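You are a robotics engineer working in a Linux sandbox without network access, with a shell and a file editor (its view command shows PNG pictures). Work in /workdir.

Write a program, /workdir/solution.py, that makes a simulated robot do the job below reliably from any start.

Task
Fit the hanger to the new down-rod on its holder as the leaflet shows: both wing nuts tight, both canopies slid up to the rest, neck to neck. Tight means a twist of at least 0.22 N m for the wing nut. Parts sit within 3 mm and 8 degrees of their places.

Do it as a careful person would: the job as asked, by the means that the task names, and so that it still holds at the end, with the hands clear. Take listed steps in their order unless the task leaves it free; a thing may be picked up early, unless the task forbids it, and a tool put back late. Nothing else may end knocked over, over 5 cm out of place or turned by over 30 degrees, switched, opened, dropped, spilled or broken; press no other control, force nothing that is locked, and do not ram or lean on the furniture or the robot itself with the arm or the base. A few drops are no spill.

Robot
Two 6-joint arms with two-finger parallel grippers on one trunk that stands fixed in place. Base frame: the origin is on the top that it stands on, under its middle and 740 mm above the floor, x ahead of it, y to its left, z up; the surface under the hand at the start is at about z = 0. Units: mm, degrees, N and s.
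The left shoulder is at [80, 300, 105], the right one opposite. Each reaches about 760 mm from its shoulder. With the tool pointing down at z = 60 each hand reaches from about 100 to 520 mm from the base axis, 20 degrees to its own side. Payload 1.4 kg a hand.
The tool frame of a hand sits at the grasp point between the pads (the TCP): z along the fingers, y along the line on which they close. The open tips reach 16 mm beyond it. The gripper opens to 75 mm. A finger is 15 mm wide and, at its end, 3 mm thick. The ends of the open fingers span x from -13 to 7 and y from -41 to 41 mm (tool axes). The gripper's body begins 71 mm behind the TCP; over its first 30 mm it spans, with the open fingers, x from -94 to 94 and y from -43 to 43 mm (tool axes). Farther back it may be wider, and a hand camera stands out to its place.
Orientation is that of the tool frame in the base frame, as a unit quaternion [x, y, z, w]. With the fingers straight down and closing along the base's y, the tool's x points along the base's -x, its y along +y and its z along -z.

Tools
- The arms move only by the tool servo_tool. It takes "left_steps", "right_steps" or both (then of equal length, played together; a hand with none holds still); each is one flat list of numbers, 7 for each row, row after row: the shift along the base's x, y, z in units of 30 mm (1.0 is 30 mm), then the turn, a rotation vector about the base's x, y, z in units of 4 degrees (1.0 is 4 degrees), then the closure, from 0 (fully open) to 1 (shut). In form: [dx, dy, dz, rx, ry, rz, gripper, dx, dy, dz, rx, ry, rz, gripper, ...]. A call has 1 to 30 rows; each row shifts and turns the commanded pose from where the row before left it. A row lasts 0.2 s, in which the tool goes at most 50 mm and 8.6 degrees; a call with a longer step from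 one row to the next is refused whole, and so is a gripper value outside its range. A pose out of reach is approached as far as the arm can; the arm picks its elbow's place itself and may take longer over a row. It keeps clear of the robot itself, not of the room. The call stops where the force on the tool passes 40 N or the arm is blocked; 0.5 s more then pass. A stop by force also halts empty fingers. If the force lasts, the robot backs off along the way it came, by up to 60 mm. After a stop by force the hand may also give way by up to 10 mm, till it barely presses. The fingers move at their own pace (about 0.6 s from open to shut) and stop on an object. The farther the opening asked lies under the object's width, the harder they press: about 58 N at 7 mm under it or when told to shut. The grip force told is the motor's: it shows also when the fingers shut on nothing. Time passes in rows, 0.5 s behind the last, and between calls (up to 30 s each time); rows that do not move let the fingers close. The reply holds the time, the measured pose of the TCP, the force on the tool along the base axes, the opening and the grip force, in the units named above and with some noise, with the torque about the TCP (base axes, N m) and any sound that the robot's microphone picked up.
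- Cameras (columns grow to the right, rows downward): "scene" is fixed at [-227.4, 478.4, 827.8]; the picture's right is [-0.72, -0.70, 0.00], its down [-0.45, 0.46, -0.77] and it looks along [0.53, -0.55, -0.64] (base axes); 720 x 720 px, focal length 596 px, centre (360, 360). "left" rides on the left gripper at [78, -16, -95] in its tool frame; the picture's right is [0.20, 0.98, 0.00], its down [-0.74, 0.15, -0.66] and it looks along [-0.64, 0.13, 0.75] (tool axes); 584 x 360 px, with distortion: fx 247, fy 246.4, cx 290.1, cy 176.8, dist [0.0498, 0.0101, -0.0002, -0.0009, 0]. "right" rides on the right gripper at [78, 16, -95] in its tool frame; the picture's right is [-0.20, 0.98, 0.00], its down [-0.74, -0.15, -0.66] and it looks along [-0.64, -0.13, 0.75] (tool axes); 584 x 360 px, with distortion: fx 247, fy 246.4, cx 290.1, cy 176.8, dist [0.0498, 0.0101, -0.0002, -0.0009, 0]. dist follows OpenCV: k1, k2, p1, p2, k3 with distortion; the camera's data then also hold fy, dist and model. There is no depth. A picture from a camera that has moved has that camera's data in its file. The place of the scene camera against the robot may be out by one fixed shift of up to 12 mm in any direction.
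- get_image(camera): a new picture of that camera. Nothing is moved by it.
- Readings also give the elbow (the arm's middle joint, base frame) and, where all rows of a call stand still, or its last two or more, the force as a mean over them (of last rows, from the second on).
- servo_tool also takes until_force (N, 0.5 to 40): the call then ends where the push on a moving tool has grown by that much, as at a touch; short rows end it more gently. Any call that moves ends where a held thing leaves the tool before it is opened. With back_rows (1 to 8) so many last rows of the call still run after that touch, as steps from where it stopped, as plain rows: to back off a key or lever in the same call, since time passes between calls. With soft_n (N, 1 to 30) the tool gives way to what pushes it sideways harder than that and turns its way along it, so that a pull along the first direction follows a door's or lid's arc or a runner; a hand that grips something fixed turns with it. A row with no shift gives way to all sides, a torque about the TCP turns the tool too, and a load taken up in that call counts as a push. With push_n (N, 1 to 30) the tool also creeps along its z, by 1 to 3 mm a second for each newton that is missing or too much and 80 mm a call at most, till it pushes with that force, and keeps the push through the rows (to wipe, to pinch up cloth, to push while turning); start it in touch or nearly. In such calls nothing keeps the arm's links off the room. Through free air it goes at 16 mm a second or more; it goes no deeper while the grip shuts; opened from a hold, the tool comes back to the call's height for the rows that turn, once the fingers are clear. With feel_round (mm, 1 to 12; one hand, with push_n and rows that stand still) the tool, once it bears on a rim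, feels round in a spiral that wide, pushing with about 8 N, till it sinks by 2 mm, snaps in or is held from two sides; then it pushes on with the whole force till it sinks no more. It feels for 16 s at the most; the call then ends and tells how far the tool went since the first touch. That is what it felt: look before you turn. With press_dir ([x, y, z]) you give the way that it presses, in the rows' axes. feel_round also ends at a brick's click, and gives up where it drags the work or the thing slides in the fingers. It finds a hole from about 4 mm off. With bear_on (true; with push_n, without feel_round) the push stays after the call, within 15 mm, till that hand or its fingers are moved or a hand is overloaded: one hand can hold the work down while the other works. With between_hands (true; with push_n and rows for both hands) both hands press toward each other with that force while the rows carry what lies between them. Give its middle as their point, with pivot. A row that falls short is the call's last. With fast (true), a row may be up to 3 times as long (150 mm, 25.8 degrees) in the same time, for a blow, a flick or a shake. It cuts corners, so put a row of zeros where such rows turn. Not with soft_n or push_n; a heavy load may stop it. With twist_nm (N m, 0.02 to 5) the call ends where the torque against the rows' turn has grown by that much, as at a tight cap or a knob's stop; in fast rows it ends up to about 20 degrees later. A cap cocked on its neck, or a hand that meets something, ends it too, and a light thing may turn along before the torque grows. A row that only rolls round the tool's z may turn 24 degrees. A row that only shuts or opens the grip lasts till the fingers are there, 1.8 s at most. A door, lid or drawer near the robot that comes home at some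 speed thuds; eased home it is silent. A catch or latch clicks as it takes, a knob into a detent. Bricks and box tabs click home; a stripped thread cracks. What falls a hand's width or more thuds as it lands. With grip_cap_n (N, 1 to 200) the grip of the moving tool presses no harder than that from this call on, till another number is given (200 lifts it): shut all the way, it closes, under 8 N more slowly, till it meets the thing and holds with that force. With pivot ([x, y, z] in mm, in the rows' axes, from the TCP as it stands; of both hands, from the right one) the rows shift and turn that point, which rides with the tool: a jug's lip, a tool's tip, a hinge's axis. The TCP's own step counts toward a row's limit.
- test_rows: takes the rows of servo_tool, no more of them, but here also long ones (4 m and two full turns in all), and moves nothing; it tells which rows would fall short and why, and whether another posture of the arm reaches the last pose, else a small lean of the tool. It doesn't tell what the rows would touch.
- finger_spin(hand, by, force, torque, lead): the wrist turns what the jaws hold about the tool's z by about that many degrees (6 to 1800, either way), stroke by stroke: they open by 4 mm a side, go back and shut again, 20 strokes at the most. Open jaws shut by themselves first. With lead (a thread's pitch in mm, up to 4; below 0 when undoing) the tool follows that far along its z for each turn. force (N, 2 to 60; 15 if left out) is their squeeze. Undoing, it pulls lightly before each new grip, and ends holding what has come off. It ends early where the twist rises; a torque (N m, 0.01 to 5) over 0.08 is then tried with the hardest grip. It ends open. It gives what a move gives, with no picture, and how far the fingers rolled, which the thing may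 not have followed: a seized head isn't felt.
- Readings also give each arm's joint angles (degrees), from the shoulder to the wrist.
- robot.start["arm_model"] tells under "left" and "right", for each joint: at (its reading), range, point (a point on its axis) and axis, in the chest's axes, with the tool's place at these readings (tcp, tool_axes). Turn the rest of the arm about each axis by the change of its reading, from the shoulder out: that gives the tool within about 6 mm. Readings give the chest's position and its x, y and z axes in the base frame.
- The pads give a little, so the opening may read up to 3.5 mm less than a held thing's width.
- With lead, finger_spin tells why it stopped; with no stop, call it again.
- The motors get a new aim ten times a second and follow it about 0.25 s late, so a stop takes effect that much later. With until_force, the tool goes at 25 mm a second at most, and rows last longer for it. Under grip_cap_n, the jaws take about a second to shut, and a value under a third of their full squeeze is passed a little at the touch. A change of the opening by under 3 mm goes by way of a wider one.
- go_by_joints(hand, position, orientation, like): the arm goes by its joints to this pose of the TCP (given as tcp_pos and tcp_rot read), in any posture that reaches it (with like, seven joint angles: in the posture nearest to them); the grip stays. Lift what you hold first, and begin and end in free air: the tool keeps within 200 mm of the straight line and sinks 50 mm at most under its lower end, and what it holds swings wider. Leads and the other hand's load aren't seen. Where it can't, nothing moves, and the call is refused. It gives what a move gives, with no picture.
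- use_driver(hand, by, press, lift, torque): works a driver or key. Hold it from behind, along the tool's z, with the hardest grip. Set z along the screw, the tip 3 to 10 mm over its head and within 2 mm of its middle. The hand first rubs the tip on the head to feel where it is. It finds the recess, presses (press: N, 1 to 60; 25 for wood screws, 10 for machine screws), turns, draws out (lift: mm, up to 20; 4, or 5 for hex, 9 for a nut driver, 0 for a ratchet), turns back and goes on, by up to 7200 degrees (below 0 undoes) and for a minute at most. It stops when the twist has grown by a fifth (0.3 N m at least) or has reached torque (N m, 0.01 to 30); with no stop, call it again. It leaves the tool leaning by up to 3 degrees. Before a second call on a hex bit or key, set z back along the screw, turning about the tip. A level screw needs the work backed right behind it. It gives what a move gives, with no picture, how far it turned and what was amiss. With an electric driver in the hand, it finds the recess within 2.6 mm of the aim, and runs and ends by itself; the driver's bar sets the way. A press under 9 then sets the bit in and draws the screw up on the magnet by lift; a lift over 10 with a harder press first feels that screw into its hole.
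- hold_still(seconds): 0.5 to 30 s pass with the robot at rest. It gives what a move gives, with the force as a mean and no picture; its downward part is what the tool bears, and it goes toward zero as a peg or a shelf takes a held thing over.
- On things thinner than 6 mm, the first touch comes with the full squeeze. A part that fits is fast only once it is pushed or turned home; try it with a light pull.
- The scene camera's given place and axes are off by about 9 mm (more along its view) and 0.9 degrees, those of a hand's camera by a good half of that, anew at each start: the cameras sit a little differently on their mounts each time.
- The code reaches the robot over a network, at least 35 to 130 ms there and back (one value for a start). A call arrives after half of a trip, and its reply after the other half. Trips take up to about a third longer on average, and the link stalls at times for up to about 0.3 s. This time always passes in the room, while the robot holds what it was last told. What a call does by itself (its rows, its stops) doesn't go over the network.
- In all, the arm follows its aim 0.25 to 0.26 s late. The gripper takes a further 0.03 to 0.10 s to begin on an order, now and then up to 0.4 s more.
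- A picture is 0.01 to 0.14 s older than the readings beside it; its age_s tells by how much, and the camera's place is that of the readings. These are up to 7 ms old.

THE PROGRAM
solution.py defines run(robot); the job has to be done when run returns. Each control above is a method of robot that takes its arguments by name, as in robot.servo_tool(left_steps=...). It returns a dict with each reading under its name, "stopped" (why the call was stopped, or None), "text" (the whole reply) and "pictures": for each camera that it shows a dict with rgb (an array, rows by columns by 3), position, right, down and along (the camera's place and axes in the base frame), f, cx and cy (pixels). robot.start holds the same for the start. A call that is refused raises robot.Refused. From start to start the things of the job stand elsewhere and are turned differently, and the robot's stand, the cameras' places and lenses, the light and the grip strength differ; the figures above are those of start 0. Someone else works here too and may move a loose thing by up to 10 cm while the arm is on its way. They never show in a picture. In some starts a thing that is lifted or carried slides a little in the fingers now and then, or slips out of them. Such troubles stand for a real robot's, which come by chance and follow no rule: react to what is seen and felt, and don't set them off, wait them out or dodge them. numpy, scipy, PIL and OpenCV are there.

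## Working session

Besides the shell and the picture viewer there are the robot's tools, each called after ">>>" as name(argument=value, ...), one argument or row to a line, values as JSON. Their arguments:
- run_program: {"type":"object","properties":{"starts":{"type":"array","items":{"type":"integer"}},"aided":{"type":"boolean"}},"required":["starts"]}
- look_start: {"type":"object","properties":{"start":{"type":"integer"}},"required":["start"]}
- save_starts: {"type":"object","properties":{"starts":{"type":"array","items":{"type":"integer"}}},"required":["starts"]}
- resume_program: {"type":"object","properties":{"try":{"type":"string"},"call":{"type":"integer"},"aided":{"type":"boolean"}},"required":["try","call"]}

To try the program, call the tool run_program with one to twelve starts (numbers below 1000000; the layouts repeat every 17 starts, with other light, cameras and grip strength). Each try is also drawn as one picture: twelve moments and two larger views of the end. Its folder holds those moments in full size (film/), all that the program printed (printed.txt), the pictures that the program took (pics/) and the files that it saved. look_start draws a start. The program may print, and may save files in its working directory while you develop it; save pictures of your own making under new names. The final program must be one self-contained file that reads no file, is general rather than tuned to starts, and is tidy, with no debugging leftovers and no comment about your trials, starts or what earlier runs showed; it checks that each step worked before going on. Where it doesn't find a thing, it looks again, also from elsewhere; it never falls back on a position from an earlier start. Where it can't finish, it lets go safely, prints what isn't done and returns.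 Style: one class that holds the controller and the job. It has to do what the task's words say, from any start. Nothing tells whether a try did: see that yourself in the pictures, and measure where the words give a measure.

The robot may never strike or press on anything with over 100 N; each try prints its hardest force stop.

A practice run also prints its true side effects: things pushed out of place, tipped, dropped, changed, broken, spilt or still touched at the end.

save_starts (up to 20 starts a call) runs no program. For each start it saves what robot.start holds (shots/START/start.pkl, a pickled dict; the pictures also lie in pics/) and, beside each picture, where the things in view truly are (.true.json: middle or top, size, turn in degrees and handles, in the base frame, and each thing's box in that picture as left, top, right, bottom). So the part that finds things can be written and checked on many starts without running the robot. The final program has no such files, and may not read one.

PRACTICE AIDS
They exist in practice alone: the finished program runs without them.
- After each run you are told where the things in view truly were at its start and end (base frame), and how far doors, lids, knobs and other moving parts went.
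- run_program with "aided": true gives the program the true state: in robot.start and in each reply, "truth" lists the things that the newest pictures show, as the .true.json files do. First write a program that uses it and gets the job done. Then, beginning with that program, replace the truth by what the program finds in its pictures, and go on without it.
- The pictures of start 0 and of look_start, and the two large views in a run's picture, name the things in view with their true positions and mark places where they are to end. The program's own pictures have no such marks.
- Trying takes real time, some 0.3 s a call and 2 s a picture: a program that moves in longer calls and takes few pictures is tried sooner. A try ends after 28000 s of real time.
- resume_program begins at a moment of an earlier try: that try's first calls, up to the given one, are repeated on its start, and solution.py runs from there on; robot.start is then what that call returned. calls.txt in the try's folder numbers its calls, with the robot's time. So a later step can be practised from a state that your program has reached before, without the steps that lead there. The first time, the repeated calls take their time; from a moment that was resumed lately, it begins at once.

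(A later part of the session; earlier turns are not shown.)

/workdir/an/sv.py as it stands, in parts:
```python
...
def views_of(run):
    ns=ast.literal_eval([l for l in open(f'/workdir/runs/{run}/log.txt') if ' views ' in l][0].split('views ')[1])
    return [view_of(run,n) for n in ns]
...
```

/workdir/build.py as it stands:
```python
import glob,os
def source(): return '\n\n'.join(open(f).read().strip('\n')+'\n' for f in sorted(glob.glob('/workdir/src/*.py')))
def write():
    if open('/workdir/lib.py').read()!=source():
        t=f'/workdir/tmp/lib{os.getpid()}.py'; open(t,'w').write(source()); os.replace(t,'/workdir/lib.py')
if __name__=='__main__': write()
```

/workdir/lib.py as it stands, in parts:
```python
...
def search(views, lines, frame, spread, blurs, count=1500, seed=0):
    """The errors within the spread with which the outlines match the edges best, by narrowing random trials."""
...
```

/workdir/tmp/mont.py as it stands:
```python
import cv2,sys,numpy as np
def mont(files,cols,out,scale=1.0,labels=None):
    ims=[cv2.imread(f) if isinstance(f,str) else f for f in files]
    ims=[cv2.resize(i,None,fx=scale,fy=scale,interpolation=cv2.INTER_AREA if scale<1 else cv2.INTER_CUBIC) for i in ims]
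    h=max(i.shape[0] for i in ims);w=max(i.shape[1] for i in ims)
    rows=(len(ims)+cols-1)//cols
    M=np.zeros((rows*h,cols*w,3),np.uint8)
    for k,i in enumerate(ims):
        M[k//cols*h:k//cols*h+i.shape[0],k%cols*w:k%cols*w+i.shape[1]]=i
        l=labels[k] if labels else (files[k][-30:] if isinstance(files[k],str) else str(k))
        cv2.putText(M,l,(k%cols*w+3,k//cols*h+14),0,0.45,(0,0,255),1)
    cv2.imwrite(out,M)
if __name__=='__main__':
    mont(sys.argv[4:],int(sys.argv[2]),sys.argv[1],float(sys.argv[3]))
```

View /workdir/runs/021_start341/film.png

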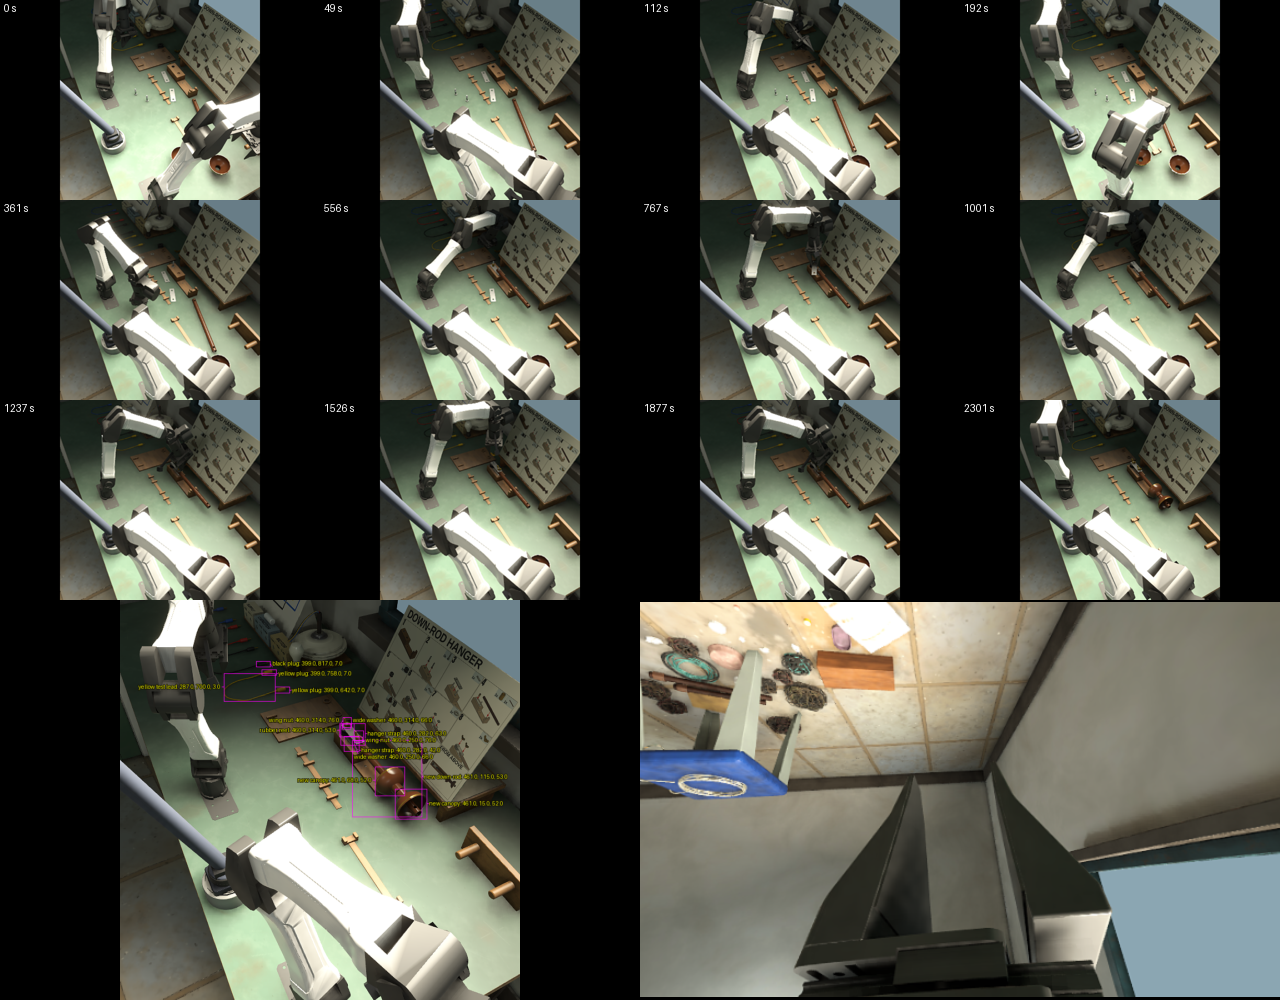

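```bash
cd /workdir; sed -n '/^#437 /,/^#520 /p' runs/021_start340/log.txt | cut -c1-200 | head -120; grep -h -A1 "^#" runs/021_start34[14]/texts.txt | grep -i -E "stopped|out of reach" | cut -c1-250
```

```text
#437 t944 c237 look r 1 0.62 325 0.85
#437 t944 c237   refine strap True 0.65 179 [-0.15  0.08  0.47  0.27 -0.09  0.52] [  0.15 -31.84  63.79]
#437 t944 c237   refine bolt True 0.59 19 [ 0.09  0.07  0.03 -0.12  0.14  0.01] [ 0.24 -0.16 55.56]
#437 t944 c237   refine bolt True 0.48 26 [-0.02  0.06  0.   -0.09 -0.06 -0.02] [  0.3  -63.61  55.56]
#437 t944 c237 CHECKPOINT the outer washer
#437 t944 c239 PLAN washer left 0.85 11.2 False 24.0 [0. 0. 1.] [ 0.   0.  66.3] 0
#440 t957 c239 look l 1 0.87 263 1.48
#440 t957 c239   refine washer True 1.0 96 [-0.79 -0.5  -0.01 -0.01  0.01  0.29] [-32.84 173.1    8.81]
#442 t960 c240 look l 1 0.75 337 1.46
#442 t960 c240   refine washer True 1.0 111 [-0.   -0.05  0.04  0.01  0.02  0.24] [-32.78 173.14   8.84]
#446 t966 c240 TROUBLE Missing washer
#446 t966 c240 CHECKPOINT the outer washer
#451 t973 c241 look l 1 0.91 262 1.1
#453 t976 c241 look l 1 0.93 233 0.82
#455 t981 c242 look l 1 0.83 277 1.21
#457 t984 c243 look l 1 0.84 272 1.13
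#457 t984 c245 found washer [-31.32 158.23   8.79] 0.99 False
#457 t984 c247 PLAN washer left 0.85 11.2 False 24.0 [0. 0. 1.] [ 0.   0.  66.3] 0
#459 t993 c247 look l 1 0.86 308 1.36
#459 t993 c247   refine washer True 1.0 97 [-0.73  0.28 -0.01 -0.01  0.01  0.4 ] [-32.03 158.51   8.78]
#461 t996 c248 look l 1 0.74 349 1.34
#461 t996 c248   refine washer True 1.0 110 [-0.07 -0.04  0.09  0.02  0.02  0.53] [-32.02 158.47   8.86]
#466 t1003 c248 look l 1 0.81 350 1.14
#466 t1003 c248   grip True [((0.19), 83), ((0.87), 85)] [ 5.94  0.36  2.93 -0.05  0.29 -0.03] sd [0.62 0.18 0.94 1.21 5.13 1.76]
#469 t1013 c248 look l 1 0.79 334 1.15
#469 t1013 c249   grip True [((0.6), 84), ((0.6), 81)] [-0.01 -0.03 -0.35 -0.04 -0.47 -0.02] sd [0.57 0.22 0.8  1.38 4.8  2.26]
#469 t1013 c249   refine bolt False 0.45 2 [-0.01 -0.02  0.    0.03 -0.02 -0.  ] [ 0.24 -0.16 55.56]
#469 t1013 c249   refine bolt False 0.31 9 [-0.05 -0.03  0.01  0.04 -0.08 -0.  ] [  0.3  -63.61  55.56]
#471 t1016 c249 look l 1 0.8 345 0.88
#471 t1016 c249   grip True [((0.67), 82)] [ 0.12 -0.   -0.15 -0.06  0.03 -0.04] sd [0.64 0.2  0.87 1.38 4.62 2.27]
#472 t1018 c249 push 2.5 depth 2.58 off 0.38
#473 t1019 c249 push 5.5 depth 5.89 off 0.84
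#474 t1019 c249 look l 1 0.79 338 0.78
#474 t1019 c249   grip True [((0.67), 84)] [-0.44 -0.13 -0.05  0.11 -0.31  0.07] sd [0.54 0.18 0.84 1.38 4.64 2.24]
#474 t1019 c249 try 0 depth 5.89 off 1.07
#475 t1021 c249 down 10.5 10.22 0.57
#476 t1022 c250 down 12.2 11.29 1.23
#477 t1022 c250 look l 1 0.82 323 0.85
#477 t1022 c250   grip True [((0.61), 85)] [ 0.58  0.06  0.49 -0.07  0.06 -0.05] sd [0.55 0.2  0.9  1.38 4.79 2.24]
#477 t1022 c250 home 11.2 11.29 0.88
#480 t1027 c250 look l 1 0.78 356 1.02
#480 t1027 c250   refine washer True 0.87 19 [ 0.34  0.71  0.02 -0.01 -0.02  0.  ] [ 0.59  0.42 66.33]
#480 t1027 c250   refine bolt False 0.55 6 [ 0.02  0.05 -0.   -0.07  0.03  0.  ] [ 0.24 -0.16 55.56]
#480 t1027 c250   refine bolt True 0.46 14 [-0.12  0.06 -0.02 -0.1  -0.18  0.  ] [  0.2  -63.56  55.56]
#480 t1027 c250 CHECKPOINT the inner washer
#480 t1027 c251 PLAN washer right 3.09 11.2 False 24.0 [0. 0. 1.] [  0.  -64.   66.3] 0
#484 t1043 c256 look r 0 0.52 419 9.62
#484 t1043 c256   refine washer True 0.61 44 [ 2.08 -0.29  0.08 -0.33 -0.06 -0.11] [-127.65  141.27    8.88]
#486 t1050 c260 look r 0 0.44 440 10.72
#486 t1050 c260   refine washer True 0.5 47 [-0.3   0.59 -0.1   0.16  0.01 -0.06] [-127.8   141.49    8.87]
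#491 t1060 c264 look r 0 0.47 401 10.65
#491 t1060 c264   grip True [((0.31), 38), ((0.32), 38), ((0.31), 39)] [-0.2   0.02 -0.12  0.02  0.01 -0.01] sd [0.38 0.26 0.51 0.69 1.24 1.48]
#493 t1068 c268 look r 1 0.55 336 1.22
#493 t1068 c268   grip True [((0.57), 37), ((0.56), 40)] [-0.11 -0.06 -0.11  0.    0.18  0.  ] sd [0.35 0.23 0.49 0.68 1.07 1.47]
#493 t1068 c268   refine bolt True 0.54 26 [ 0.36  0.14  0.12 -0.22  0.59 -0.  ] [ 0.55 -0.04 55.58]
#493 t1068 c268   refine bolt True 0.5 23 [ 0.19 -0.02  0.06  0.05  0.3   0.  ] [  0.36 -63.58  55.57]
#495 t1074 c273 look r 1 0.51 335 1.05
#495 t1074 c273   grip True [((0.46), 38), ((0.44), 39)] [ 0.03  0.04  0.04 -0.03 -0.18  0.01] sd [0.36 0.23 0.5  0.69 1.15 1.48]
#496 t1081 c273 push 2.5 depth 2.67 off 0.33
#497 t1082 c273 push 5.5 depth 6.27 off 0.52
#498 t1082 c277 look r 1 0.51 352 0.99
#498 t1082 c277   grip True [((0.26), 38), ((0.27), 39), ((0.39), 46)] [ 8.39 -0.07  2.32 -0.44 46.24  0.26] sd [2.56 0.75 4.57 2.53 1.72 2.12]
#498 t1082 c277 try 0 depth 11.58 off 8.04
#500 t1093 c278 look r 1 0.52 187 1.65
#500 t1093 c278   grip True [((0.12), 51), ((0.18), 47), ((0.64), 35)] [26.99  0.19  4.28  0.22  0.99 -0.59] sd [2.44 1.06 7.38 3.49 2.05 1.77]
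#500 t1093 c278   refine bolt False 0.36 26 [-0.08  0.31  0.   -0.37  0.01  0.05] [ 0.55 -0.04 55.58]
#500 t1093 c278   refine bolt False 0.25 25 [-0.   -0.16 -0.02  0.18 -0.05 -0.02] [  0.36 -63.58  55.57]
#502 t1096 c278 look r 1 0.47 62 0.96
#502 t1096 c279   grip True [((0.57), 83)] [-0.45 -0.16  4.74 -0.06  0.84  0.17] sd [2.18 1.08 6.56 3.56 0.68 1.41]
#503 t1098 c279 push 2.5 depth 2.79 off 0.45
#504 t1100 c279 push 5.5 depth 6.01 off 0.84
#505 t1100 c279 look r 1 0.55 126 1.08
#505 t1100 c279   grip True [((0.25), 40), ((0.72), 94)] [14.4   0.25 -9.43  0.47  5.66 -1.32] sd [1.23 1.1  4.97 3.67 0.4  1.05]
#505 t1100 c279 try 1 depth 16.45 off 14.52
#507 t1103 c279 look r 0 0.0 0 1.4
#507 t1103 c280   grip True [((0.24), 40), ((0.47), 55)] [ 6.73  0.1   0.65  0.19  2.79 -0.49] sd [1.13 1.17 5.8  3.86 1.71 1.01]
#507 t1103 c280   refine bolt False 0.0 0 [-0.25 -0.68 -0.27 -0.26 -0.53 -0.09] [ 0.55 -0.04 55.58]
#507 t1103 c280   refine bolt True 0.55 22 [-0.2  -0.73 -0.43  0.32 -0.13 -0.04] [  0.27 -63.78  55.57]
#509 t1106 c280 look r 0 0.0 0 1.42
#509 t1106 c280   grip True [((0.45), 55), ((0.46), 56)] [ 0.8   0.01  0.09  0.02 -0.04 -0.1 ] sd [1.08 1.21 5.79 3.92 1.52 0.98]
#510 t1108 c280 push 2.5 depth 2.25 off 2.12
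#511 t1110 c280 push 5.5 depth 5.98 off 1.0
#512 t1110 c281 look r 0 0.36 6 1.38
#512 t1110 c281   grip True [((0.25), 77), ((0.37), 87)] [ 9.01  0.22 -4.23 -0.06 -3.91 -0.44] sd [0.65 1.03 5.8  3.95 0.69 1.38]
#512 t1110 c281 try 2 depth 14.48 off 4.31
#514 t1113 c281 look r 0 0.0 4 1.69
#514 t1113 c282   grip True [((0.18), 82), ((0.22), 30), ((0.57), 37)] [ 1.07  0.06 -0.23  0.93  8.77 -2.03] sd [1.13 1.31 9.47 4.7  3.75 1.02]
#514 t1113 c282   refine bolt False 0.0 0 [ 0.58 -0.46  0.65 -0.04 -0.    0.39] [ 0.55 -0.04 55.58]
#514 t1113 c282   refine bolt False 0.0 0 [0.38 0.46 0.02 0.4  0.65 0.24] [  0.27 -63.78  55.57]
#516 t1116 c282 look r 0 0.0 0 1.65
#516 t1116 c282   grip True [((0.55), 38)] [ 0.51  0.01 -0.04  0.03  0.53  0.16] sd [0.98 1.34 9.44 4.75 2.48 0.98]
#517 t1118 c282 push 2.5 depth 3.08 off 1.63
#518 t1120 c282 push 5.5 depth 6.09 off 1.22
#519 t1120 c283 look r 0 0.0 0 1.57
#519 t1120 c283   grip True [((0.39), 107), ((0.46), 60)] [-2.11  0.02 -3.46 -0.12 -1.09  0.32] sd [0.89 1.29 7.87 4.74 0.6  0.78]
#519 t1120 c283 try 3 depth 4.13 off 4.11
#521 t1122 c283 look r 0 0.0 0 1.74
#521 t1122 c283   grip True [((0.41), 88), ((0.29), 42)] [ 1.46 -0.03  3.29  0.12  1.22 -0.26] sd [0.92 1.34 9.48 4.75 0.55 0.75]
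#521 t1122 c284   refine bolt False 0.0 0 [ 0.58 -0.42  0.7  -0.01  0.02  0.31] [ 0.55 -0.04 55.58]
#521 t1122 c284   refine bolt False 0.0 0 [-0.47  0.03 -0.55  0.41 -0.45 -0.31] [  0.27 -63.78  55.57]
#523 t1125 c284 look r 0 0.0 0 1.66
#523 t1125 c284   grip True [((0.57), 37)] [ 0.62  0.01  0.12 -0.02 -0.12  0.14] sd [0.98 1.34 9.48 4.75 2.46 0.98]
#524 t1127 c284 push 2.5 depth 3.16 off 2.07
#525 t1129 c284 push 5.5 depth 5.97 off 1.25
#526 t1129 c284 look r 0 0.0 0 1.6
#526 t1129 c285   grip True [((0.42), 105), ((0.66), 163)] [  0.23   1.68 -40.87  -0.26  -2.42   0.77] sd [0.43 1.2  3.08 4.82 0.35 0.7 ]
#526 t1129 c285 try 4 depth 2.45 off 40.61
#528 t1133 c285 look r 0 0.0 0 0
#528 t1133 c285   grip True [((0.43), 159), ((0.43), 152)] [ 2.13 -0.01 -1.2   0.15  1.62 -0.35] sd [0.36 1.23 3.12 4.85 0.39 0.6 ]
#528 t1133 c285   refine bolt False 0.0 0 [ 0.46  0.04  0.89 -0.21 -0.14  0.19] [ 0.55 -0.04 55.58]
#528 t1133 c285   refine bolt False 0.0 0 [ 0.78  0.09  0.43 -0.26  0.19  0.32] [  0.27 -63.78  55.57]
#530 t1135 c286 look r 0 0.0 0 0
#530 t1135 c286   grip True [((0.24), 90), ((0.43), 74)] [ 0.98 -0.53 -3.58 -0.12 -1.15  0.36] sd [0.3  1.03 2.68 4.94 0.47 0.85]
#531 t1138 c286 push 2.5 depth 1.33 off 2.0
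#532 t1139 c286 push 5.5 depth 5.66 off 0.47
#533 t1139 c286 look r 0 0.0 0 0
#533 t1139 c287   grip True [((0.28), 184), ((0.61), 99), ((0.48), 223)] [ -3.96   0.19 -18.92  -0.54  -5.24   1.67] sd [0.24 0.98 1.04 5.4  0.23 1.22]
#533 t1139 c287 try 5 depth -0.12 off 17.05
#535 t1143 c287 look r 0 0.0 0 0
#535 t1143 c287   grip True [((0.35), 165), ((0.79), 252)] [ 5.33 -0.   -2.85  0.56  5.86 -1.68] sd [0.11 0.55 0.72 5.22 0.33 0.63]
```

```bash
cd /workdir && cat an/show.py an/trace.py an/common.py; sed -n '/^#149 /,/^#236 /p' runs/021_start348/log.txt | cut -c1-200 | head -90
```

```text
# usage: show.py run n1 n2 ... [r=half size mm] [full]   (overlay of load / nearest thing)
from common import *
from probe import unsave,origin
def view_of(run,n):
    v=unsave(f'/workdir/runs/{run}/v{int(n):04d}.pk'); v.rgb=cv2.imdecode(v.jpg,1); v.fields={}; c=v.camera; v.camera=inverse(v.tool)@c; v.hidden=gripper_mask(v,np.eye(4),v.width); v.camera=c; return v
def tile(run,n,r=30,size=300,full=False,overlay=True,at=None):
    v=view_of(run,n); v.hidden=None; F=placed(finger_mesh(v.width),v.tool); S=joined(BENCH_MESH,F)
    near=[t for t in v.things if np.linalg.norm(t.frame[:3,3]-v.tool[:3,3])<(400 if full else 100)+t.kind.radius]
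    sp=3 if full else 2; P=joined(*[placed(t.kind.mesh,t.frame) for t in near]) if near else None
    L=[outline(v,P,np.eye(4),S,spacing=sp) if P else None,outline(v,F,np.eye(4),P,spacing=sp+1),None,outline(v,BENCH_MESH,np.eye(4),joined(F,P) if P else F,spacing=sp+1)] if overlay else []
    if full: im=draw(v,L,size/584,gamma=.8)
    else: im=zoom(v,np.array(at,float) if at is not None else apply(v.tool,[0,0,18]),r,L,size=size,gamma=.8)
    cv2.putText(im,str(n),(3,14),0,.5,(0,0,255),1); return im
if __name__=='__main__':
    o=dict(a.split('=') for a in sys.argv[1:] if '=' in a); ims=[]; full='full' in sys.argv
    for a in sys.argv[1:]:
        if 'start' in a: run=a
        elif a.isdigit():
            for ov in ((0,1) if 'both' in sys.argv else (not 'plain' in sys.argv,)): ims.append(tile(run,a,float(o.get('r',30)),int(o.get('s',700 if full else 340)),full,ov,eval(o.get('at','None'))))
    cv2.imwrite('/workdir/tmp/a.png',grid(ims,int(o.get('c',2 if full else 4))))
import sys,re,ast,numpy as np
sys.path.insert(0,'/workdir')
from lib import *
np.set_printoptions(linewidth=200,suppress=True,precision=2)
run,a,b=sys.argv[1],int(sys.argv[2]),int(sys.argv[3]); h=sys.argv[4] if len(sys.argv)>4 else 'left'
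for blk in open(f'/workdir/runs/{run}/texts.txt').read().split('\n#'):
    n=int(blk.lstrip('#').split()[0])
    if a<=n<=b:
        g=lambda k:np.array(ast.literal_eval(re.search(f'{h}_{k}: (.*)',blk).group(1)))
        T=pose(g('tcp_pos'),Rotation.from_quat(g('tcp_rot')).as_matrix())
        print(n,blk.split('\n')[0].split(' ',2)[2][:44],g('tcp_pos'),joints_for(ROOTS[h],T),g('contact_force'),g('torque'),g('gripper_width'),'STOP' if 'stopped' in blk else '')
import sys; sys.path.insert(0,'/workdir'); sys.path.insert(0,'/workdir/tmp')
import build; build.write()
from lib import *
from mont import mont
import pickle,glob,time,json,re
np.set_printoptions(linewidth=200,suppress=True,precision=2)
LS=[-150,150,-250,150,150,50,0,-450,50,150,-400,-100,-100,150,50,-250,50]
NOM=pickle.load(open('/workdir/an/fing.pk','rb'))[2]
def load(run,pat='s*.pkl'):
    V=[]
    for f in sorted(glob.glob(f'/workdir/runs/{run}/{pat}')):
        p=pickle.load(open(f,'rb'))
        if p['cam']=='scene': continue
        h=p['cam']; s=p['state']
        v=Record(hand=h,rgb=p['rgb'],lens=lens_of(p),given=camera_of(p),camera=camera_of(p),hidden=None,fields={},name=f.split('/')[-1][:-4],run=run,width=s[h+'_gripper_width'],tool=pose(s[h+'_tcp_pos'],Rotation.from_quat(s[h+'_tcp_rot']).as_matrix()),tag=p.get('tag'),truth=p.get('truth'),aim=p.get('aim'))
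        v.q=joints_for(ROOTS[h],v.given@inverse(NOM[h])); V.append(v)
    return V
def draw(view,lines,scale=2,crop=None,col=(0,255,255),gamma=1):
    im=view.rgb[...,::-1]; x0,y0,x1,y1=crop or (0,0,*view.lens.size)
    im=cv2.resize(cv2.getRectSubPix(np.ascontiguousarray(im),(int(x1-x0),int(y1-y0)),(x0+(int(x1-x0)-1)/2,y0+(int(y1-y0)-1)/2)),None,fx=scale,fy=scale,interpolation=cv2.INTER_CUBIC)
    if gamma!=1: im=(255*(im/255.)**gamma).astype(np.uint8)
    for k,l in enumerate(lines):
        if l is None: continue
        px=l.pixels if hasattr(l,'pixels') else l
        for p in (px-[x0,y0]+0.5)*scale-0.5: cv2.circle(im,(int(np.clip(p[0],-1e4,1e4)*16),int(np.clip(p[1],-1e4,1e4)*16)),12,[col,(255,0,255),(0,0,255),(255,255,0)][k%4],-1,cv2.LINE_AA,4)
    return im
def calibrated(name='cal2.pk'):
    V,XS,D,PL=pickle.load(open('/workdir/an/'+name,'rb'))
    return V,XS,D,PL
def rgb_of(v):
    if v.rgb is None:
        v.rgb=pickle.load(open(f'/workdir/runs/{v.run}/{v.name}.pkl','rb'))['rgb']; c=v.camera; v.camera=v.mount; v.hidden=gripper_mask(v,np.eye(4),v.width); v.camera=c; v.fields={}
    return v
def seeing(V,p,border=15):
    p=np.array(p,float); out=[]
    for v in V:
        d=(p-v.camera[:3,3])@v.camera[:3,2]
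        if d>20 and in_frame(v.lens,project(v,p),border): out.append((d,v))
    for d,v in sorted(out,key=lambda t:t[0]):
        px=project(v,p).astype(int)
        if not rgb_of(v).hidden[max(0,px[1]-border):px[1]+border,max(0,px[0]-border):px[0]+border].any(): yield v
def zoom(v,p,r,lines=(),size=195,gamma=.7):
    px=project(v,np.array(p,float)); s=max(4,int(r*v.lens.focal[0]/((p-v.camera[:3,3])@v.camera[:3,2]))); return draw(v,lines,size/(2*s),(px[0]-s,px[1]-s,px[0]+s,px[1]+s),gamma=gamma)
from itertools import islice
def truth_list(k):
    T={}
    for f in glob.glob(f'/workdir/shots/{k%17}/pics/*.true.json'):
        for t in json.load(open(f))['things']: T[(t['name'],tuple(t['centre']))]=t
    return [t for t in T.values() if 'size' in t and 'plug' not in t['name'] and 'leaflet' not in t['name']]
def run_truth(V,run):
    T={}
    for v in V:
        if v.run==run:
            for t in v.truth or []:
                if 'size' in t and 'plug' not in t['name'] and 'leaflet' not in t['name']: T[(t['name'],tuple(t['centre']))]=t
    return list(T.values())
def to_bench(k,c): return np.array(c,float)-[460-50*(k%17==10),LS[k%17]+164,0]
def grid(ims,cols):
    ims=list(ims); h=max(i.shape[0] for i in ims); w=max(i.shape[1] for i in ims); ims=[cv2.copyMakeBorder(i,0,h-i.shape[0],0,w-i.shape[1],0) for i in ims]; ims+=[ims[0]*0]*(-len(ims)%cols)
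    return np.vstack([np.hstack(ims[i:i+cols]) for i in range(0,len(ims),cols)])
#149 t366 c105 look l 1 0.83 368 0.84
#149 t366 c105   refine bolt True 0.57 15 [ 0.08 -0.12  0.01 -0.14 -0.3  -0.01] [  0.   -64.04  55.51]
#149 t366 c105   refine bolt True 0.63 12 [-0.02  0.04  0.   -0.05 -0.05  0.  ] [-0.1  -0.03 55.51]
#149 t366 c105   refine bolt True 0.6 15 [-0.04 -0.03  0.01  0.   -0.09  0.  ] [ -0.03 -64.06  55.51]
#149 t366 c105 CHECKPOINT the lower strap
#149 t366 c106 PLAN strap left 0.65 36.5 False 26.0 [0. 0. 1.] [  0.  -32.   41.5] 0
#152 t376 c107 look l 1 0.67 367 1.28
#152 t376 c107   refine strap True 0.96 224 [-0.51  0.61  0.05 -0.15  0.09 -0.17] [-186.28   -8.48    1.39]
#154 t379 c107 look l 1 0.69 258 1.05
#154 t379 c107   refine strap True 0.96 236 [ 0.68  0.03 -0.26 -0.16  0.05  0.07] [-185.77   -8.54    1.23]
#159 t385 c107 look l 1 0.74 271 1.11
#159 t385 c107   grip True [((0.81), 182)] [ 1.55 -0.06  0.28 -0.06  1.56 -0.67] sd [0.2  0.08 0.33 0.65 0.56 0.23]
#161 t389 c108 look l 1 0.8 363 0.88
#161 t389 c108   grip True [((0.66), 180), ((0.9), 184)] [ 0.92 -0.07 -0.77 -0.16  0.28  0.03] sd [0.14 0.09 0.39 1.06 0.61 0.31]
#161 t389 c108   refine bolt False 0.0 0 [0. 0. 0. 0. 0. 0.] [-0.1  -0.03 55.51]
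#161 t389 c108   refine bolt False 0.39 5 [ 0.01 -0.03 -0.    0.04  0.02  0.  ] [ -0.03 -64.06  55.51]
#163 t391 c108 look l 1 0.86 367 0.69
#163 t391 c109   grip True [((0.93), 183)] [-0.01  0.01  0.05 -0.12 -0.19 -0.02] sd [0.13 0.09 0.33 1.07 0.53 0.31]
#164 t393 c109 push 2.5 depth -1.94 off 3.3
#166 t396 c109 look l 1 0.86 368 0.69
#166 t396 c109   grip True [((0.95), 183)] [ 0.05 -0.   -0.19 -0.09  0.28  0.01] sd [0.13 0.09 0.32 1.06 0.52 0.31]
#166 t396 c109   refine bolt False 0.0 0 [0. 0. 0. 0. 0. 0.] [-0.1  -0.03 55.51]
#166 t396 c109   refine bolt False 0.6 3 [-0.04  0.11  0.   -0.18 -0.07  0.  ] [ -0.03 -64.06  55.51]
#168 t398 c109 look l 1 0.85 366 0.63
#168 t398 c109   grip True [((0.94), 183)] [-0.05  0.01  0.18  0.08 -0.25  0.02] sd [0.13 0.09 0.33 1.07 0.53 0.32]
#169 t400 c109 push 2.5 depth -1.18 off 2.76
#171 t402 c110 look l 1 0.86 365 0.69
#171 t402 c110   grip True [((0.94), 184)] [ 0.04 -0.01 -0.14 -0.08  0.3   0.02] sd [0.13 0.08 0.33 1.06 0.52 0.31]
#171 t402 c110   refine bolt False 1.0 1 [-0.04  0.08  0.01 -0.12 -0.06  0.  ] [-0.1  -0.03 55.51]
#171 t402 c110   refine bolt False 0.67 4 [-0.02 -0.03  0.    0.04 -0.02  0.  ] [ -0.03 -64.06  55.51]
#173 t404 c110 look l 1 0.89 366 0.59
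#173 t404 c110   grip True [((0.94), 185)] [-0.05  0.    0.2   0.06 -0.24  0.02] sd [0.13 0.08 0.33 1.07 0.52 0.31]
#174 t406 c110 push 2.5 depth -1.16 off 0.99
#176 t408 c110 look l 1 0.84 364 0.71
#176 t408 c110   grip True [((0.94), 184)] [ 0.06  0.02 -0.23 -0.09  0.4  -0.02] sd [0.13 0.09 0.33 1.08 0.54 0.31]
#176 t408 c110   refine bolt False 0.0 0 [0. 0. 0. 0. 0. 0.] [-0.1  -0.03 55.51]
#176 t408 c110   refine bolt False 0.75 3 [-0.02  0.16  0.01 -0.26 -0.03  0.  ] [ -0.03 -64.06  55.51]
#178 t410 c111 look l 1 0.89 365 0.61
#178 t410 c111   grip True [((0.93), 184)] [-0.06 -0.01  0.19  0.07 -0.39  0.06] sd [0.13 0.08 0.33 1.07 0.53 0.31]
#179 t413 c111 push 2.5 depth -1.98 off 3.75
#181 t415 c111 look l 1 0.81 365 0.7
#181 t415 c111   grip True [((0.91), 184)] [ 0.03  0.01 -0.14 -0.09  0.19 -0.03] sd [0.13 0.09 0.34 1.08 0.54 0.31]
#181 t415 c111   refine bolt False 0.98 5 [-0.03  0.16  0.02 -0.26 -0.05  0.  ] [-0.1  -0.03 55.51]
#181 t415 c111   refine bolt False 0.51 5 [-0.05  0.09  0.   -0.1  -0.06 -0.02] [ -0.03 -64.06  55.51]
#183 t417 c111 look l 1 0.87 380 0.59
#183 t417 c111   grip True [((0.93), 185)] [-0.03  0.    0.09  0.07 -0.09  0.03] sd [0.13 0.08 0.33 1.07 0.53 0.31]
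#184 t420 c111 push 2.5 depth -1.19 off 3.33
#187 t424 c112 look l 1 0.84 322 0.74
#187 t424 c112   grip True [((0.96), 184)] [ 0.06 -0.   -0.23 -0.14 -0.72  0.01] sd [0.13 0.08 0.32 1.04 0.52 0.31]
#189 t426 c112 look l 1 0.83 365 0.71
#189 t426 c112   grip True [((0.93), 184)] [-0.04  0.02  0.21  0.11  0.79 -0.02] sd [0.13 0.08 0.33 1.07 0.53 0.31]
#189 t426 c112   refine bolt False 1.0 1 [-0.03  0.06  0.01 -0.09 -0.05  0.  ] [-0.1  -0.03 55.51]
#189 t426 c112   refine bolt False 0.61 2 [-0.02  0.06  0.   -0.1  -0.03  0.  ] [ -0.03 -64.06  55.51]
#191 t428 c112 look l 1 0.86 364 0.57
#191 t428 c113   grip True [((0.93), 184)] [-0.01  0.    0.03  0.04 -0.03  0.01] sd [0.13 0.09 0.33 1.07 0.52 0.31]
#192 t431 c113 push 2.5 depth -1.27 off 3.88
#194 t433 c113 look l 1 0.87 341 0.71
#194 t433 c113   grip True [((0.93), 186)] [-0.   -0.    0.03 -0.09  0.    0.01] sd [0.13 0.08 0.32 1.08 0.54 0.31]
#194 t433 c113   refine bolt False 0.0 0 [0. 0. 0. 0. 0. 0.] [-0.1  -0.03 55.51]
#194 t433 c113   refine bolt False 0.24 2 [-0.04  0.    0.   -0.01 -0.07 -0.  ] [ -0.03 -64.06  55.51]
#196 t435 c113 look l 1 0.89 365 0.59
#196 t435 c113   grip True [((0.93), 186)] [-0.    0.   -0.02  0.16  0.03  0.03] sd [0.13 0.08 0.33 1.07 0.52 0.31]
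#197 t438 c113 push 2.5 depth -1.42 off 3.22
#199 t440 c114 look l 1 0.87 365 0.71
#199 t440 c114   grip True [((0.93), 186)] [ 0.04  0.   -0.12 -0.14  0.23 -0.02] sd [0.13 0.08 0.32 1.07 0.53 0.31]
#199 t440 c114   refine bolt False 0.0 0 [0. 0. 0. 0. 0. 0.] [-0.1  -0.03 55.51]
#199 t440 c114   refine bolt False 0.53 2 [-0.03  0.02  0.   -0.04 -0.05  0.  ] [ -0.03 -64.06  55.51]
#201 t442 c114 look l 1 0.83 361 0.62
#201 t442 c114   grip True [((0.94), 184)] [ 0.01  0.03 -0.05  0.02  0.   -0.06] sd [0.13 0.09 0.33 1.06 0.52 0.31]
#202 t444 c114 push 2.5 depth -1.23 off 2.05
#204 t446 c114 look l 1 0.86 329 0.71
#204 t446 c114   grip True [((0.93), 185)] [-0.02 -0.02  0.05 -0.17 -0.09  0.05] sd [0.13 0.08 0.33 1.08 0.55 0.31]
#204 t446 c114   refine bolt False 0.0 0 [0. 0. 0. 0. 0. 0.] [-0.1  -0.03 55.51]
#204 t446 c115   refine bolt False 0.51 1 [-0.03  0.05  0.   -0.08 -0.05  0.  ] [ -0.03 -64.06  55.51]
#206 t448 c115 look l 1 0.87 367 0.65
#206 t448 c115   grip True [((0.93), 185)] [-0.02 -0.    0.09  0.18 -0.02  0.07] sd [0.13 0.08 0.33 1.07 0.52 0.31]
#207 t450 c115 push 2.5 depth -1.49 off 4.42
#209 t452 c115 look l 1 0.8 369 0.67
#209 t452 c115   grip True [((0.93), 186)] [ 0.06  0.02 -0.22 -0.06  0.26 -0.03] sd [0.13 0.09 0.33 1.06 0.52 0.31]
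#209 t452 c115   refine bolt False 0.99 6 [-0.01  0.16  0.02 -0.25 -0.02  0.  ] [-0.1  -0.03 55.51]
#209 t452 c115   refine bolt False 0.45 4 [-0.05  0.03  0.   -0.02 -0.04 -0.02] [ -0.03 -64.06  55.51]
#211 t454 c116 look l 1 0.89 364 0.62
#211 t454 c116   grip True [((0.94), 185)] [-0.04 -0.01  0.2   0.04 -0.24  0.03] sd [0.13 0.08 0.32 1.06 0.52 0.3 ]
#212 t457 c116 push 2.5 depth -1.26 off 3.43
#215 t461 c116 look l 1 0.84 322 0.74
#215 t461 c116   grip True [((0.96), 187)] [ 0.01  0.   -0.03  0.1   0.06  0.02] sd [0.13 0.08 0.32 1.02 0.49 0.3 ]
#217 t463 c116 look l 1 0.88 362 0.69
#217 t463 c116   grip True [((0.93), 187)] [ 0.01 -0.   -0.02 -0.09  0.07 -0.  ] sd [0.13 0.08 0.32 1.07 0.53 0.3 ]
#217 t463 c116   refine bolt False 0.0 0 [0. 0. 0. 0. 0. 0.] [-0.1  -0.03 55.51]
#217 t463 c116   refine bolt False 0.59 3 [-0.04 -0.04 -0.    0.07 -0.07  0.  ] [ -0.03 -64.06  55.51]
```

```bash
cd /workdir && cat > lg.py <<'E'
# usage: lg.py run a b [regex]  (default: no look/refine/grip lines)
import sys,re
run,a,b=sys.argv[1],int(sys.argv[2]),int(sys.argv[3]); pat=sys.argv[4] if len(sys.argv)>4 else None; out=[]
for l in open(f'/workdir/runs/{run}/log.txt'):
    m=re.match(r'#(\d+) t\d+ c\d+ +(.*)',l)
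    if m and a<=int(m[1])<=b and (re.search(pat,m[2]) if pat else not re.match('look|refine|grip|CHECK',m[2])):
        out.append(m[1]+' '+re.sub(r' +',' ',m[2].split(' sd ')[0]).replace('depth','d').replace('push','p').replace('True','T').replace('False','F').replace('((','(').replace('),',',').replace('[ ','['))
print(' | '.join(out))
E
python lg.py 021_start348 236 440; echo; python lg.py 021_start341 304 460;  cd an; python show.py 021_start348 161 163 166 168 173 189 both r=50 s=400 c=4
```

```text
236 TROUBLE Trouble the strap does not go onto its place | 245 PLAN strap left 0.68 36.5 F 26.0 [0. 0. 1.] [0. -32. 41.5] 0 | 259 p 2.5 d 0.02 off 3.51 | 264 p 2.5 d -0.41 off 2.14 | 269 p 2.5 d -0.0 off 1.97 | 274 p 2.5 d -0.19 off 3.23 | 279 p 2.5 d -0.52 off 2.6 | 287 p 2.5 d 0.07 off 1.5 | 292 p 2.5 d -0.66 off 2.21 | 297 p 2.5 d -0.51 off 0.21 | 302 p 2.5 d -0.51 off 2.87 | 307 p 2.5 d -0.51 off 1.3 | 315 p 2.5 d -0.34 off 2.57 | 320 p 2.5 d -0.41 off 1.11 | 325 p 2.5 d -0.78 off 3.83 | 330 p 2.5 d -0.43 off 2.18 | 331 TROUBLE Trouble the strap does not go onto its place | 340 PLAN strap left 0.69 36.5 F 26.0 [0. 0. 1.] [0. -32. 41.5] 0 | 354 p 2.5 d -0.88 off 2.78 | 359 p 2.5 d -0.76 off 2.23 | 364 p 2.5 d -0.7 off 1.3 | 369 p 2.5 d -0.94 off 3.87 | 374 p 2.5 d -0.91 off 2.97 | 382 p 2.5 d -1.31 off 4.19 | 387 p 2.5 d -0.85 off 2.08 | 392 p 2.5 d -1.43 off 2.86 | 397 p 2.5 d -1.0 off 4.74 | 402 p 2.5 d -1.18 off 1.92 | 410 p 2.5 d -1.05 off 4.58 | 415 p 2.5 d -0.46 off 2.28 | 420 p 2.5 d -0.91 off 3.04 | 425 p 2.5 d -0.49 off 3.14 | 426 TROUBLE Trouble the strap does not go onto its place | 435 PLAN strap left 0.68 36.5 F 26.0 [0. 0. 1.] [0. -32. 41.5] 0

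304 PLAN strap left 0.82 14.5 F 26.0 [0. 0. 1.] [0. -32. 63.5] 0 | 320 p 2.5 d 0.18 off 2.97 | 325 p 2.5 d -0.04 off 0.81 | 330 p 2.5 d 0.12 off 1.25 | 335 p 2.5 d -0.2 off 3.09 | 340 p 2.5 d 0.3 off 1.19 | 345 p 2.5 d 0.34 off 3.56 | 350 p 2.5 d -0.33 off 3.14 | 355 p 2.5 d 0.14 off 0.69 | 360 p 2.5 d -0.94 off 3.73 | 365 p 2.5 d -0.34 off 1.59 | 370 p 2.5 d -0.4 off 3.97 | 375 p 2.5 d -4.01 off 5.18 | 380 p 2.5 d -4.03 off 5.82 | 385 p 2.5 d -2.06 off 1.95 | 386 TROUBLE Trouble the strap does not go onto its place | 389 TROUBLE Trouble there is no room to put the strap down | 399 PLAN strap left 0.66 14.5 F 26.0 [0. 0. 1.] [0. -32. 63.5] 0 | 414 p 2.5 d 0.23 off 1.94 | 419 p 2.5 d 0.3 off 1.49 | 424 p 2.5 d 0.0 off 0.82 | 429 p 2.5 d -0.52 off 2.47 | 434 p 2.5 d -0.25 off 1.03 | 439 p 2.5 d -0.67 off 3.5 | 444 p 2.5 d -0.48 off 1.14 | 449 p 2.5 d 0.17 off 1.7 | 454 p 2.5 d -0.19 off 3.33 | 459 p 2.5 d 3.39 off 1.7 | 460 p 5.5 d 6.14 off 1.52
```

View /workdir/tmp/a.png

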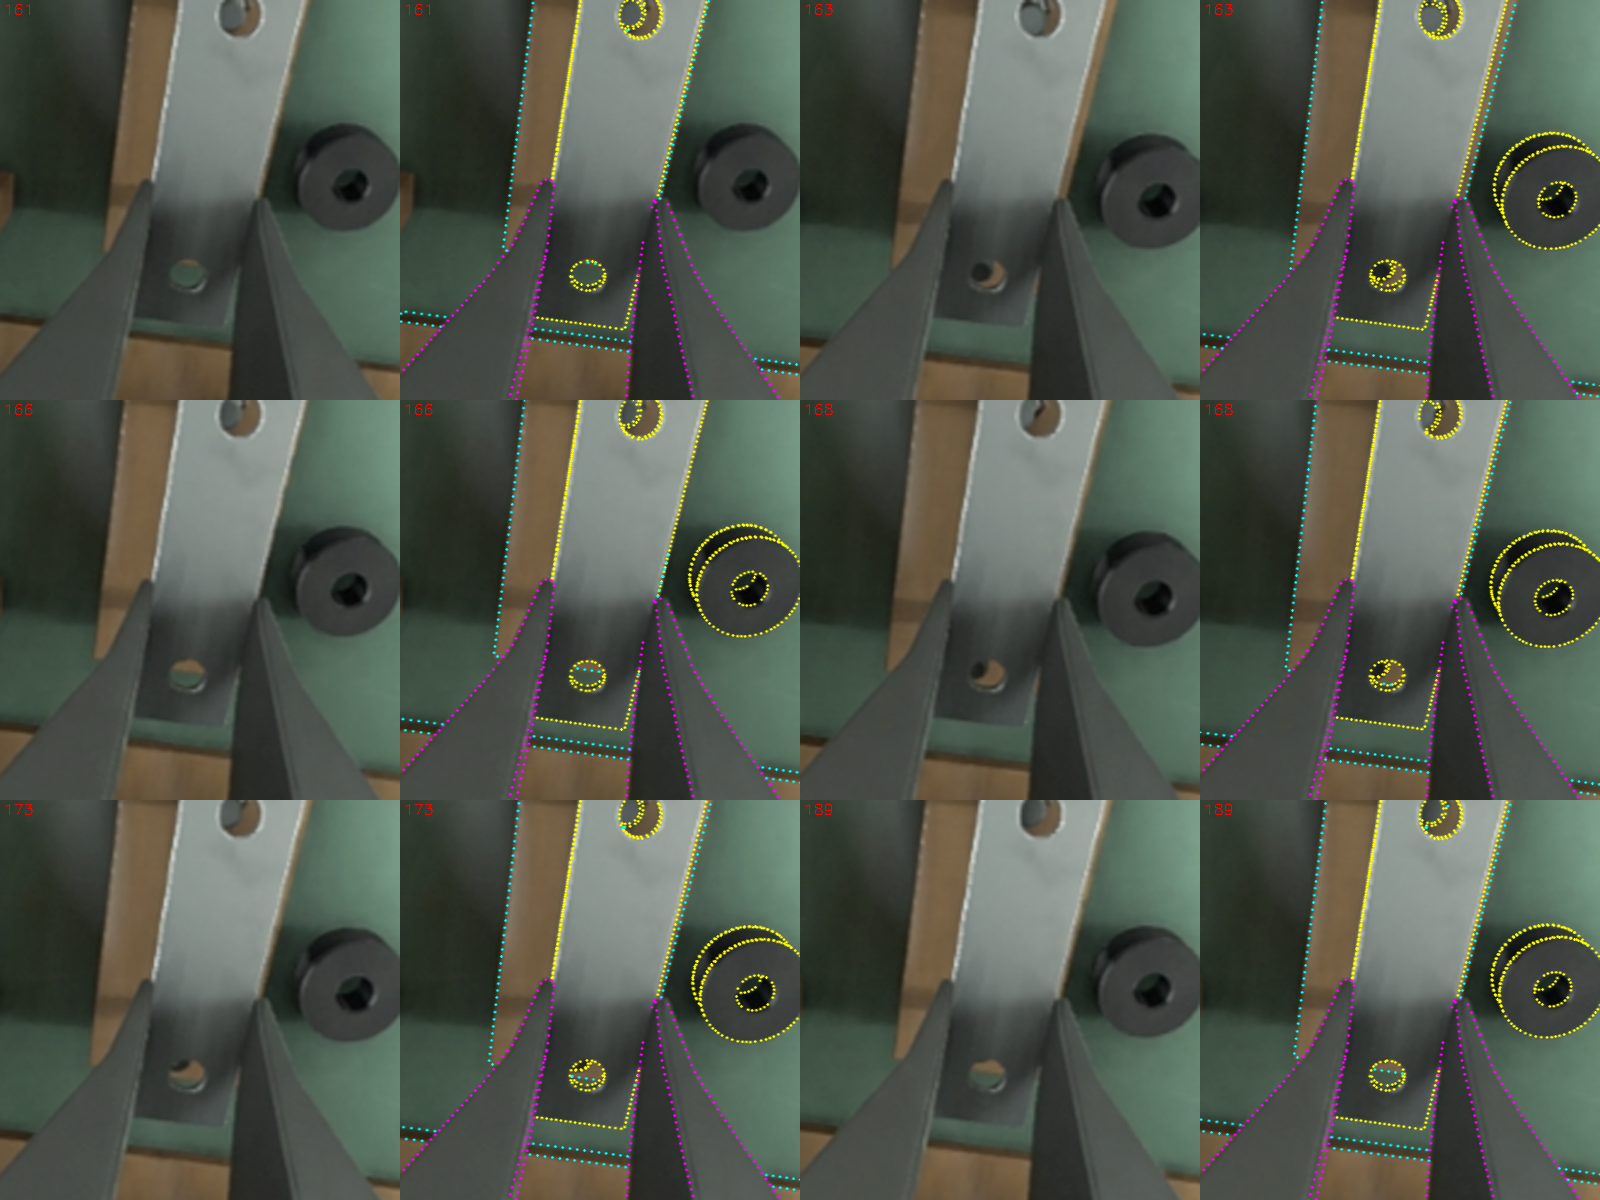

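```bash
cd /workdir && python - <<'E'
import json,numpy as np
np.set_printoptions(linewidth=200,suppress=True,precision=2)
for l in open('runs/021_start348/sag.txt'):
    r=json.loads(l)
    if 150<r[0]<215: print(r[0],r[2],np.array(r[3][:3]),np.array(r[4]),np.array(r[6],int))
print(r[5])
E
cd an; python trace.py 021_start348 160 175
```

```text
151  [-0.93  1.89 -0.77] [ 0.4  -0.    0.17  0.11 -0.16  0.02] [ 1  1  1  1  1 -1]
153  [ 0.35  0.63 -1.22] [ 0.18  0.14  0.18 -0.38  0.04  0.22] [-1  1  1 -1  1 -1]
158 strap [-0.4   0.16  0.12] [ 0.11 -0.17  0.17 -0.04  0.09 -0.06] [ 0 -1 -1  1  0  0]
160 strap [0.34 0.15 0.6 ] [ 0.13 -0.04  0.03 -0.1   0.28  0.14] [-1  1 -1  1 -1 -1]
162 strap [ 0.46 -0.63 -1.09] [ 0.03  0.03  0.32 -0.45  0.31 -0.03] [ 0  1  1 -1 -1 -1]
165 strap [-0.05 -0.17  1.33] [ 0.09 -0.19  0.1  -0.04  0.31 -0.1 ] [-1 -1 -1  1 -1  0]
167 strap [-1.15 -0.39 -1.55] [ 0.02 -0.08  0.55 -0.28  0.23 -0.04] [-1  1  1 -1 -1 -1]
170 strap [-0.39 -0.76  0.69] [ 0.02 -0.24  0.33 -0.26  0.35  0.03] [ 0 -1 -1  1 -1  0]
172 strap [-0.26  0.02  0.18] [ 0.03 -0.12  0.17 -0.1   0.08 -0.03] [ 1  1  1 -1 -1  0]
175 strap [0.09 0.41 0.49] [ 0.12 -0.11  0.12 -0.1   0.17 -0.01] [-1  1 -1  1 -1  0]
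177 strap [ 0.03 -0.47  1.33] [ 0.01 -0.09 -0.1   0.07  0.21  0.11] [-1  1  1 -1 -1 -1]
180 strap [ 0.36 -1.29  1.6 ] [-0.17 -0.15 -0.11 -0.03  0.05 -0.17] [-1  1 -1  1 -1 -1]
182 strap [ 0.87 -0.81  1.35] [-0.07  0.1  -0.41  0.22  0.12 -0.18] [ 1  1  1 -1 -1  1]
185 strap [ 0.44 -0.08  0.66] [ 0.13  0.02 -0.05 -0.02  0.39 -0.01] [ 1 -1 -1  1 -1  0]
186 strap [ 0.34 -0.46 -0.38] [-0.06  0.24 -0.28  0.18  0.01 -0.04] [ 0  1 -1  1  0  0]
188 strap [-0.21  0.35 -2.17] [ 0.03  0.02  0.45 -0.41 -0.05  0.09] [ 0  1  1 -1 -1  0]
190 strap [ 0.21 -0.16 -0.69] [ 0.05  0.4  -0.38  0.35  0.2   0.06] [-1  1  1 -1 -1  0]
193 strap [0.25 0.13 2.19] [ 0.1  -0.12 -0.23  0.2   0.21  0.04] [ 1 -1 -1  1 -1  0]
195 strap [ 0.49 -0.55  1.08] [-0.06  0.01 -0.24  0.11  0.05 -0.03] [ 0  1  1 -1 -1  0]
198 strap [ 0.17 -0.03  0.79] [ 0.03  0.1  -0.3   0.27  0.1   0.02] [ 0  1 -1  1 -1  0]
200 strap [-0.59 -0.8  -1.76] [-0.11  0.19  0.12 -0.01  0.02 -0.1 ] [ 1  1  1 -1 -1  0]
203 strap [ 0.04 -0.43  0.28] [-0.11  0.27 -0.53  0.48 -0.14  0.07] [ 1  1 -1  1 -1  0]
205 strap [-0.91 -0.45 -1.76] [-0.04 -0.05  0.49 -0.36  0.06  0.21] [-1  1  1 -1  1 -1]
208 strap [-0.01  0.1   1.7 ] [ 0.04 -0.24  0.    0.01  0.07  0.  ] [ 1 -1 -1  1 -1  0]
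210 strap [ 0.42 -0.57 -0.26] [-0.19 -0.02 -0.   -0.16 -0.29 -0.1 ] [ 1  1  1 -1 -1  1]
213 strap [-0.45 -0.59  0.65] [-0.02  0.03 -0.13  0.21  0.18  0.14] [ 1  1 -1  1 -1  1]
214 strap [-0.28 -1.27  0.32] [-0.18 -0.08  0.04 -0.02 -0.01 -0.19] [ 0  1 -1  1  0  0]
[0.0, 3.443, 3.533, 1.373, -0.223, 0.022]
160 {'left_steps': 12} [463.  197.  114.9] [ -2.16  27.98  76.11  74.13  15.86 -94.7 ] [-6.1 -0.8 -2.7] [-0.07 -0.05 -0.04] 24.6 
162 {'left_steps': 6} [461.5 197.4  97.1] [ -2.17  28.04  80.01  70.48  15.7  -94.91] [-4.5  0.  -1.5] [-0.05  0.02 -0.04] 24.6 
164 {'left_steps': 5} [461.9 197.2  94.9] [ -1.75  28.06  80.92  69.49  16.93 -94.68] [3.9 0.7 6.7] [0.05 0.06 0.05] 24.6 
165 {'left_steps': 7} [461.1 198.2 108.3] [ -1.97  27.54  78.31  72.47  15.94 -94.83] [ 5.1  0.  -0.8] [-0.05  0.   -0.02] 24.6 
167 {'left_steps': 5} [459.8 198.1  97.3] [ -2.11  27.56  80.65  70.26  15.62 -94.86] [5.  1.  1.8] [-0.03  0.   -0.05] 24.6 
169 {'left_steps': 5} [461.9 197.7  95.1] [ -1.8   27.64  81.4   68.96  16.58 -94.63] [-5.4  0.7  2.6] [-0.09  0.01  0.03] 24.6 
170 {'left_steps': 7} [461.4 199.4 108.3] [ -1.77  27.37  78.58  72.16  16.02 -94.66] [ 0.3  0.  -3.2] [-0.06 -0.02 -0.01] 24.6 
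172 {'left_steps': 5} [460.8 201.3  99.3] [ -1.71  27.38  80.42  70.43  15.46 -94.73] [ 2.2 -1.2  0.7] [-0.04  0.02  0.03] 24.6 
174 {'left_steps': 6} [461.7 200.   95. ] [ -1.51  27.43  81.71  68.82  16.5  -94.67] [-0.5  0.   4.1] [-0.1   0.04  0.02] 24.6 
175 {'left_steps': 7} [461.  200.3 108. ] [ -1.73  27.37  78.57  72.28  15.78 -94.6 ] [-5.   0.7 -2.7] [-0.06  0.    0.01] 24.6 
```

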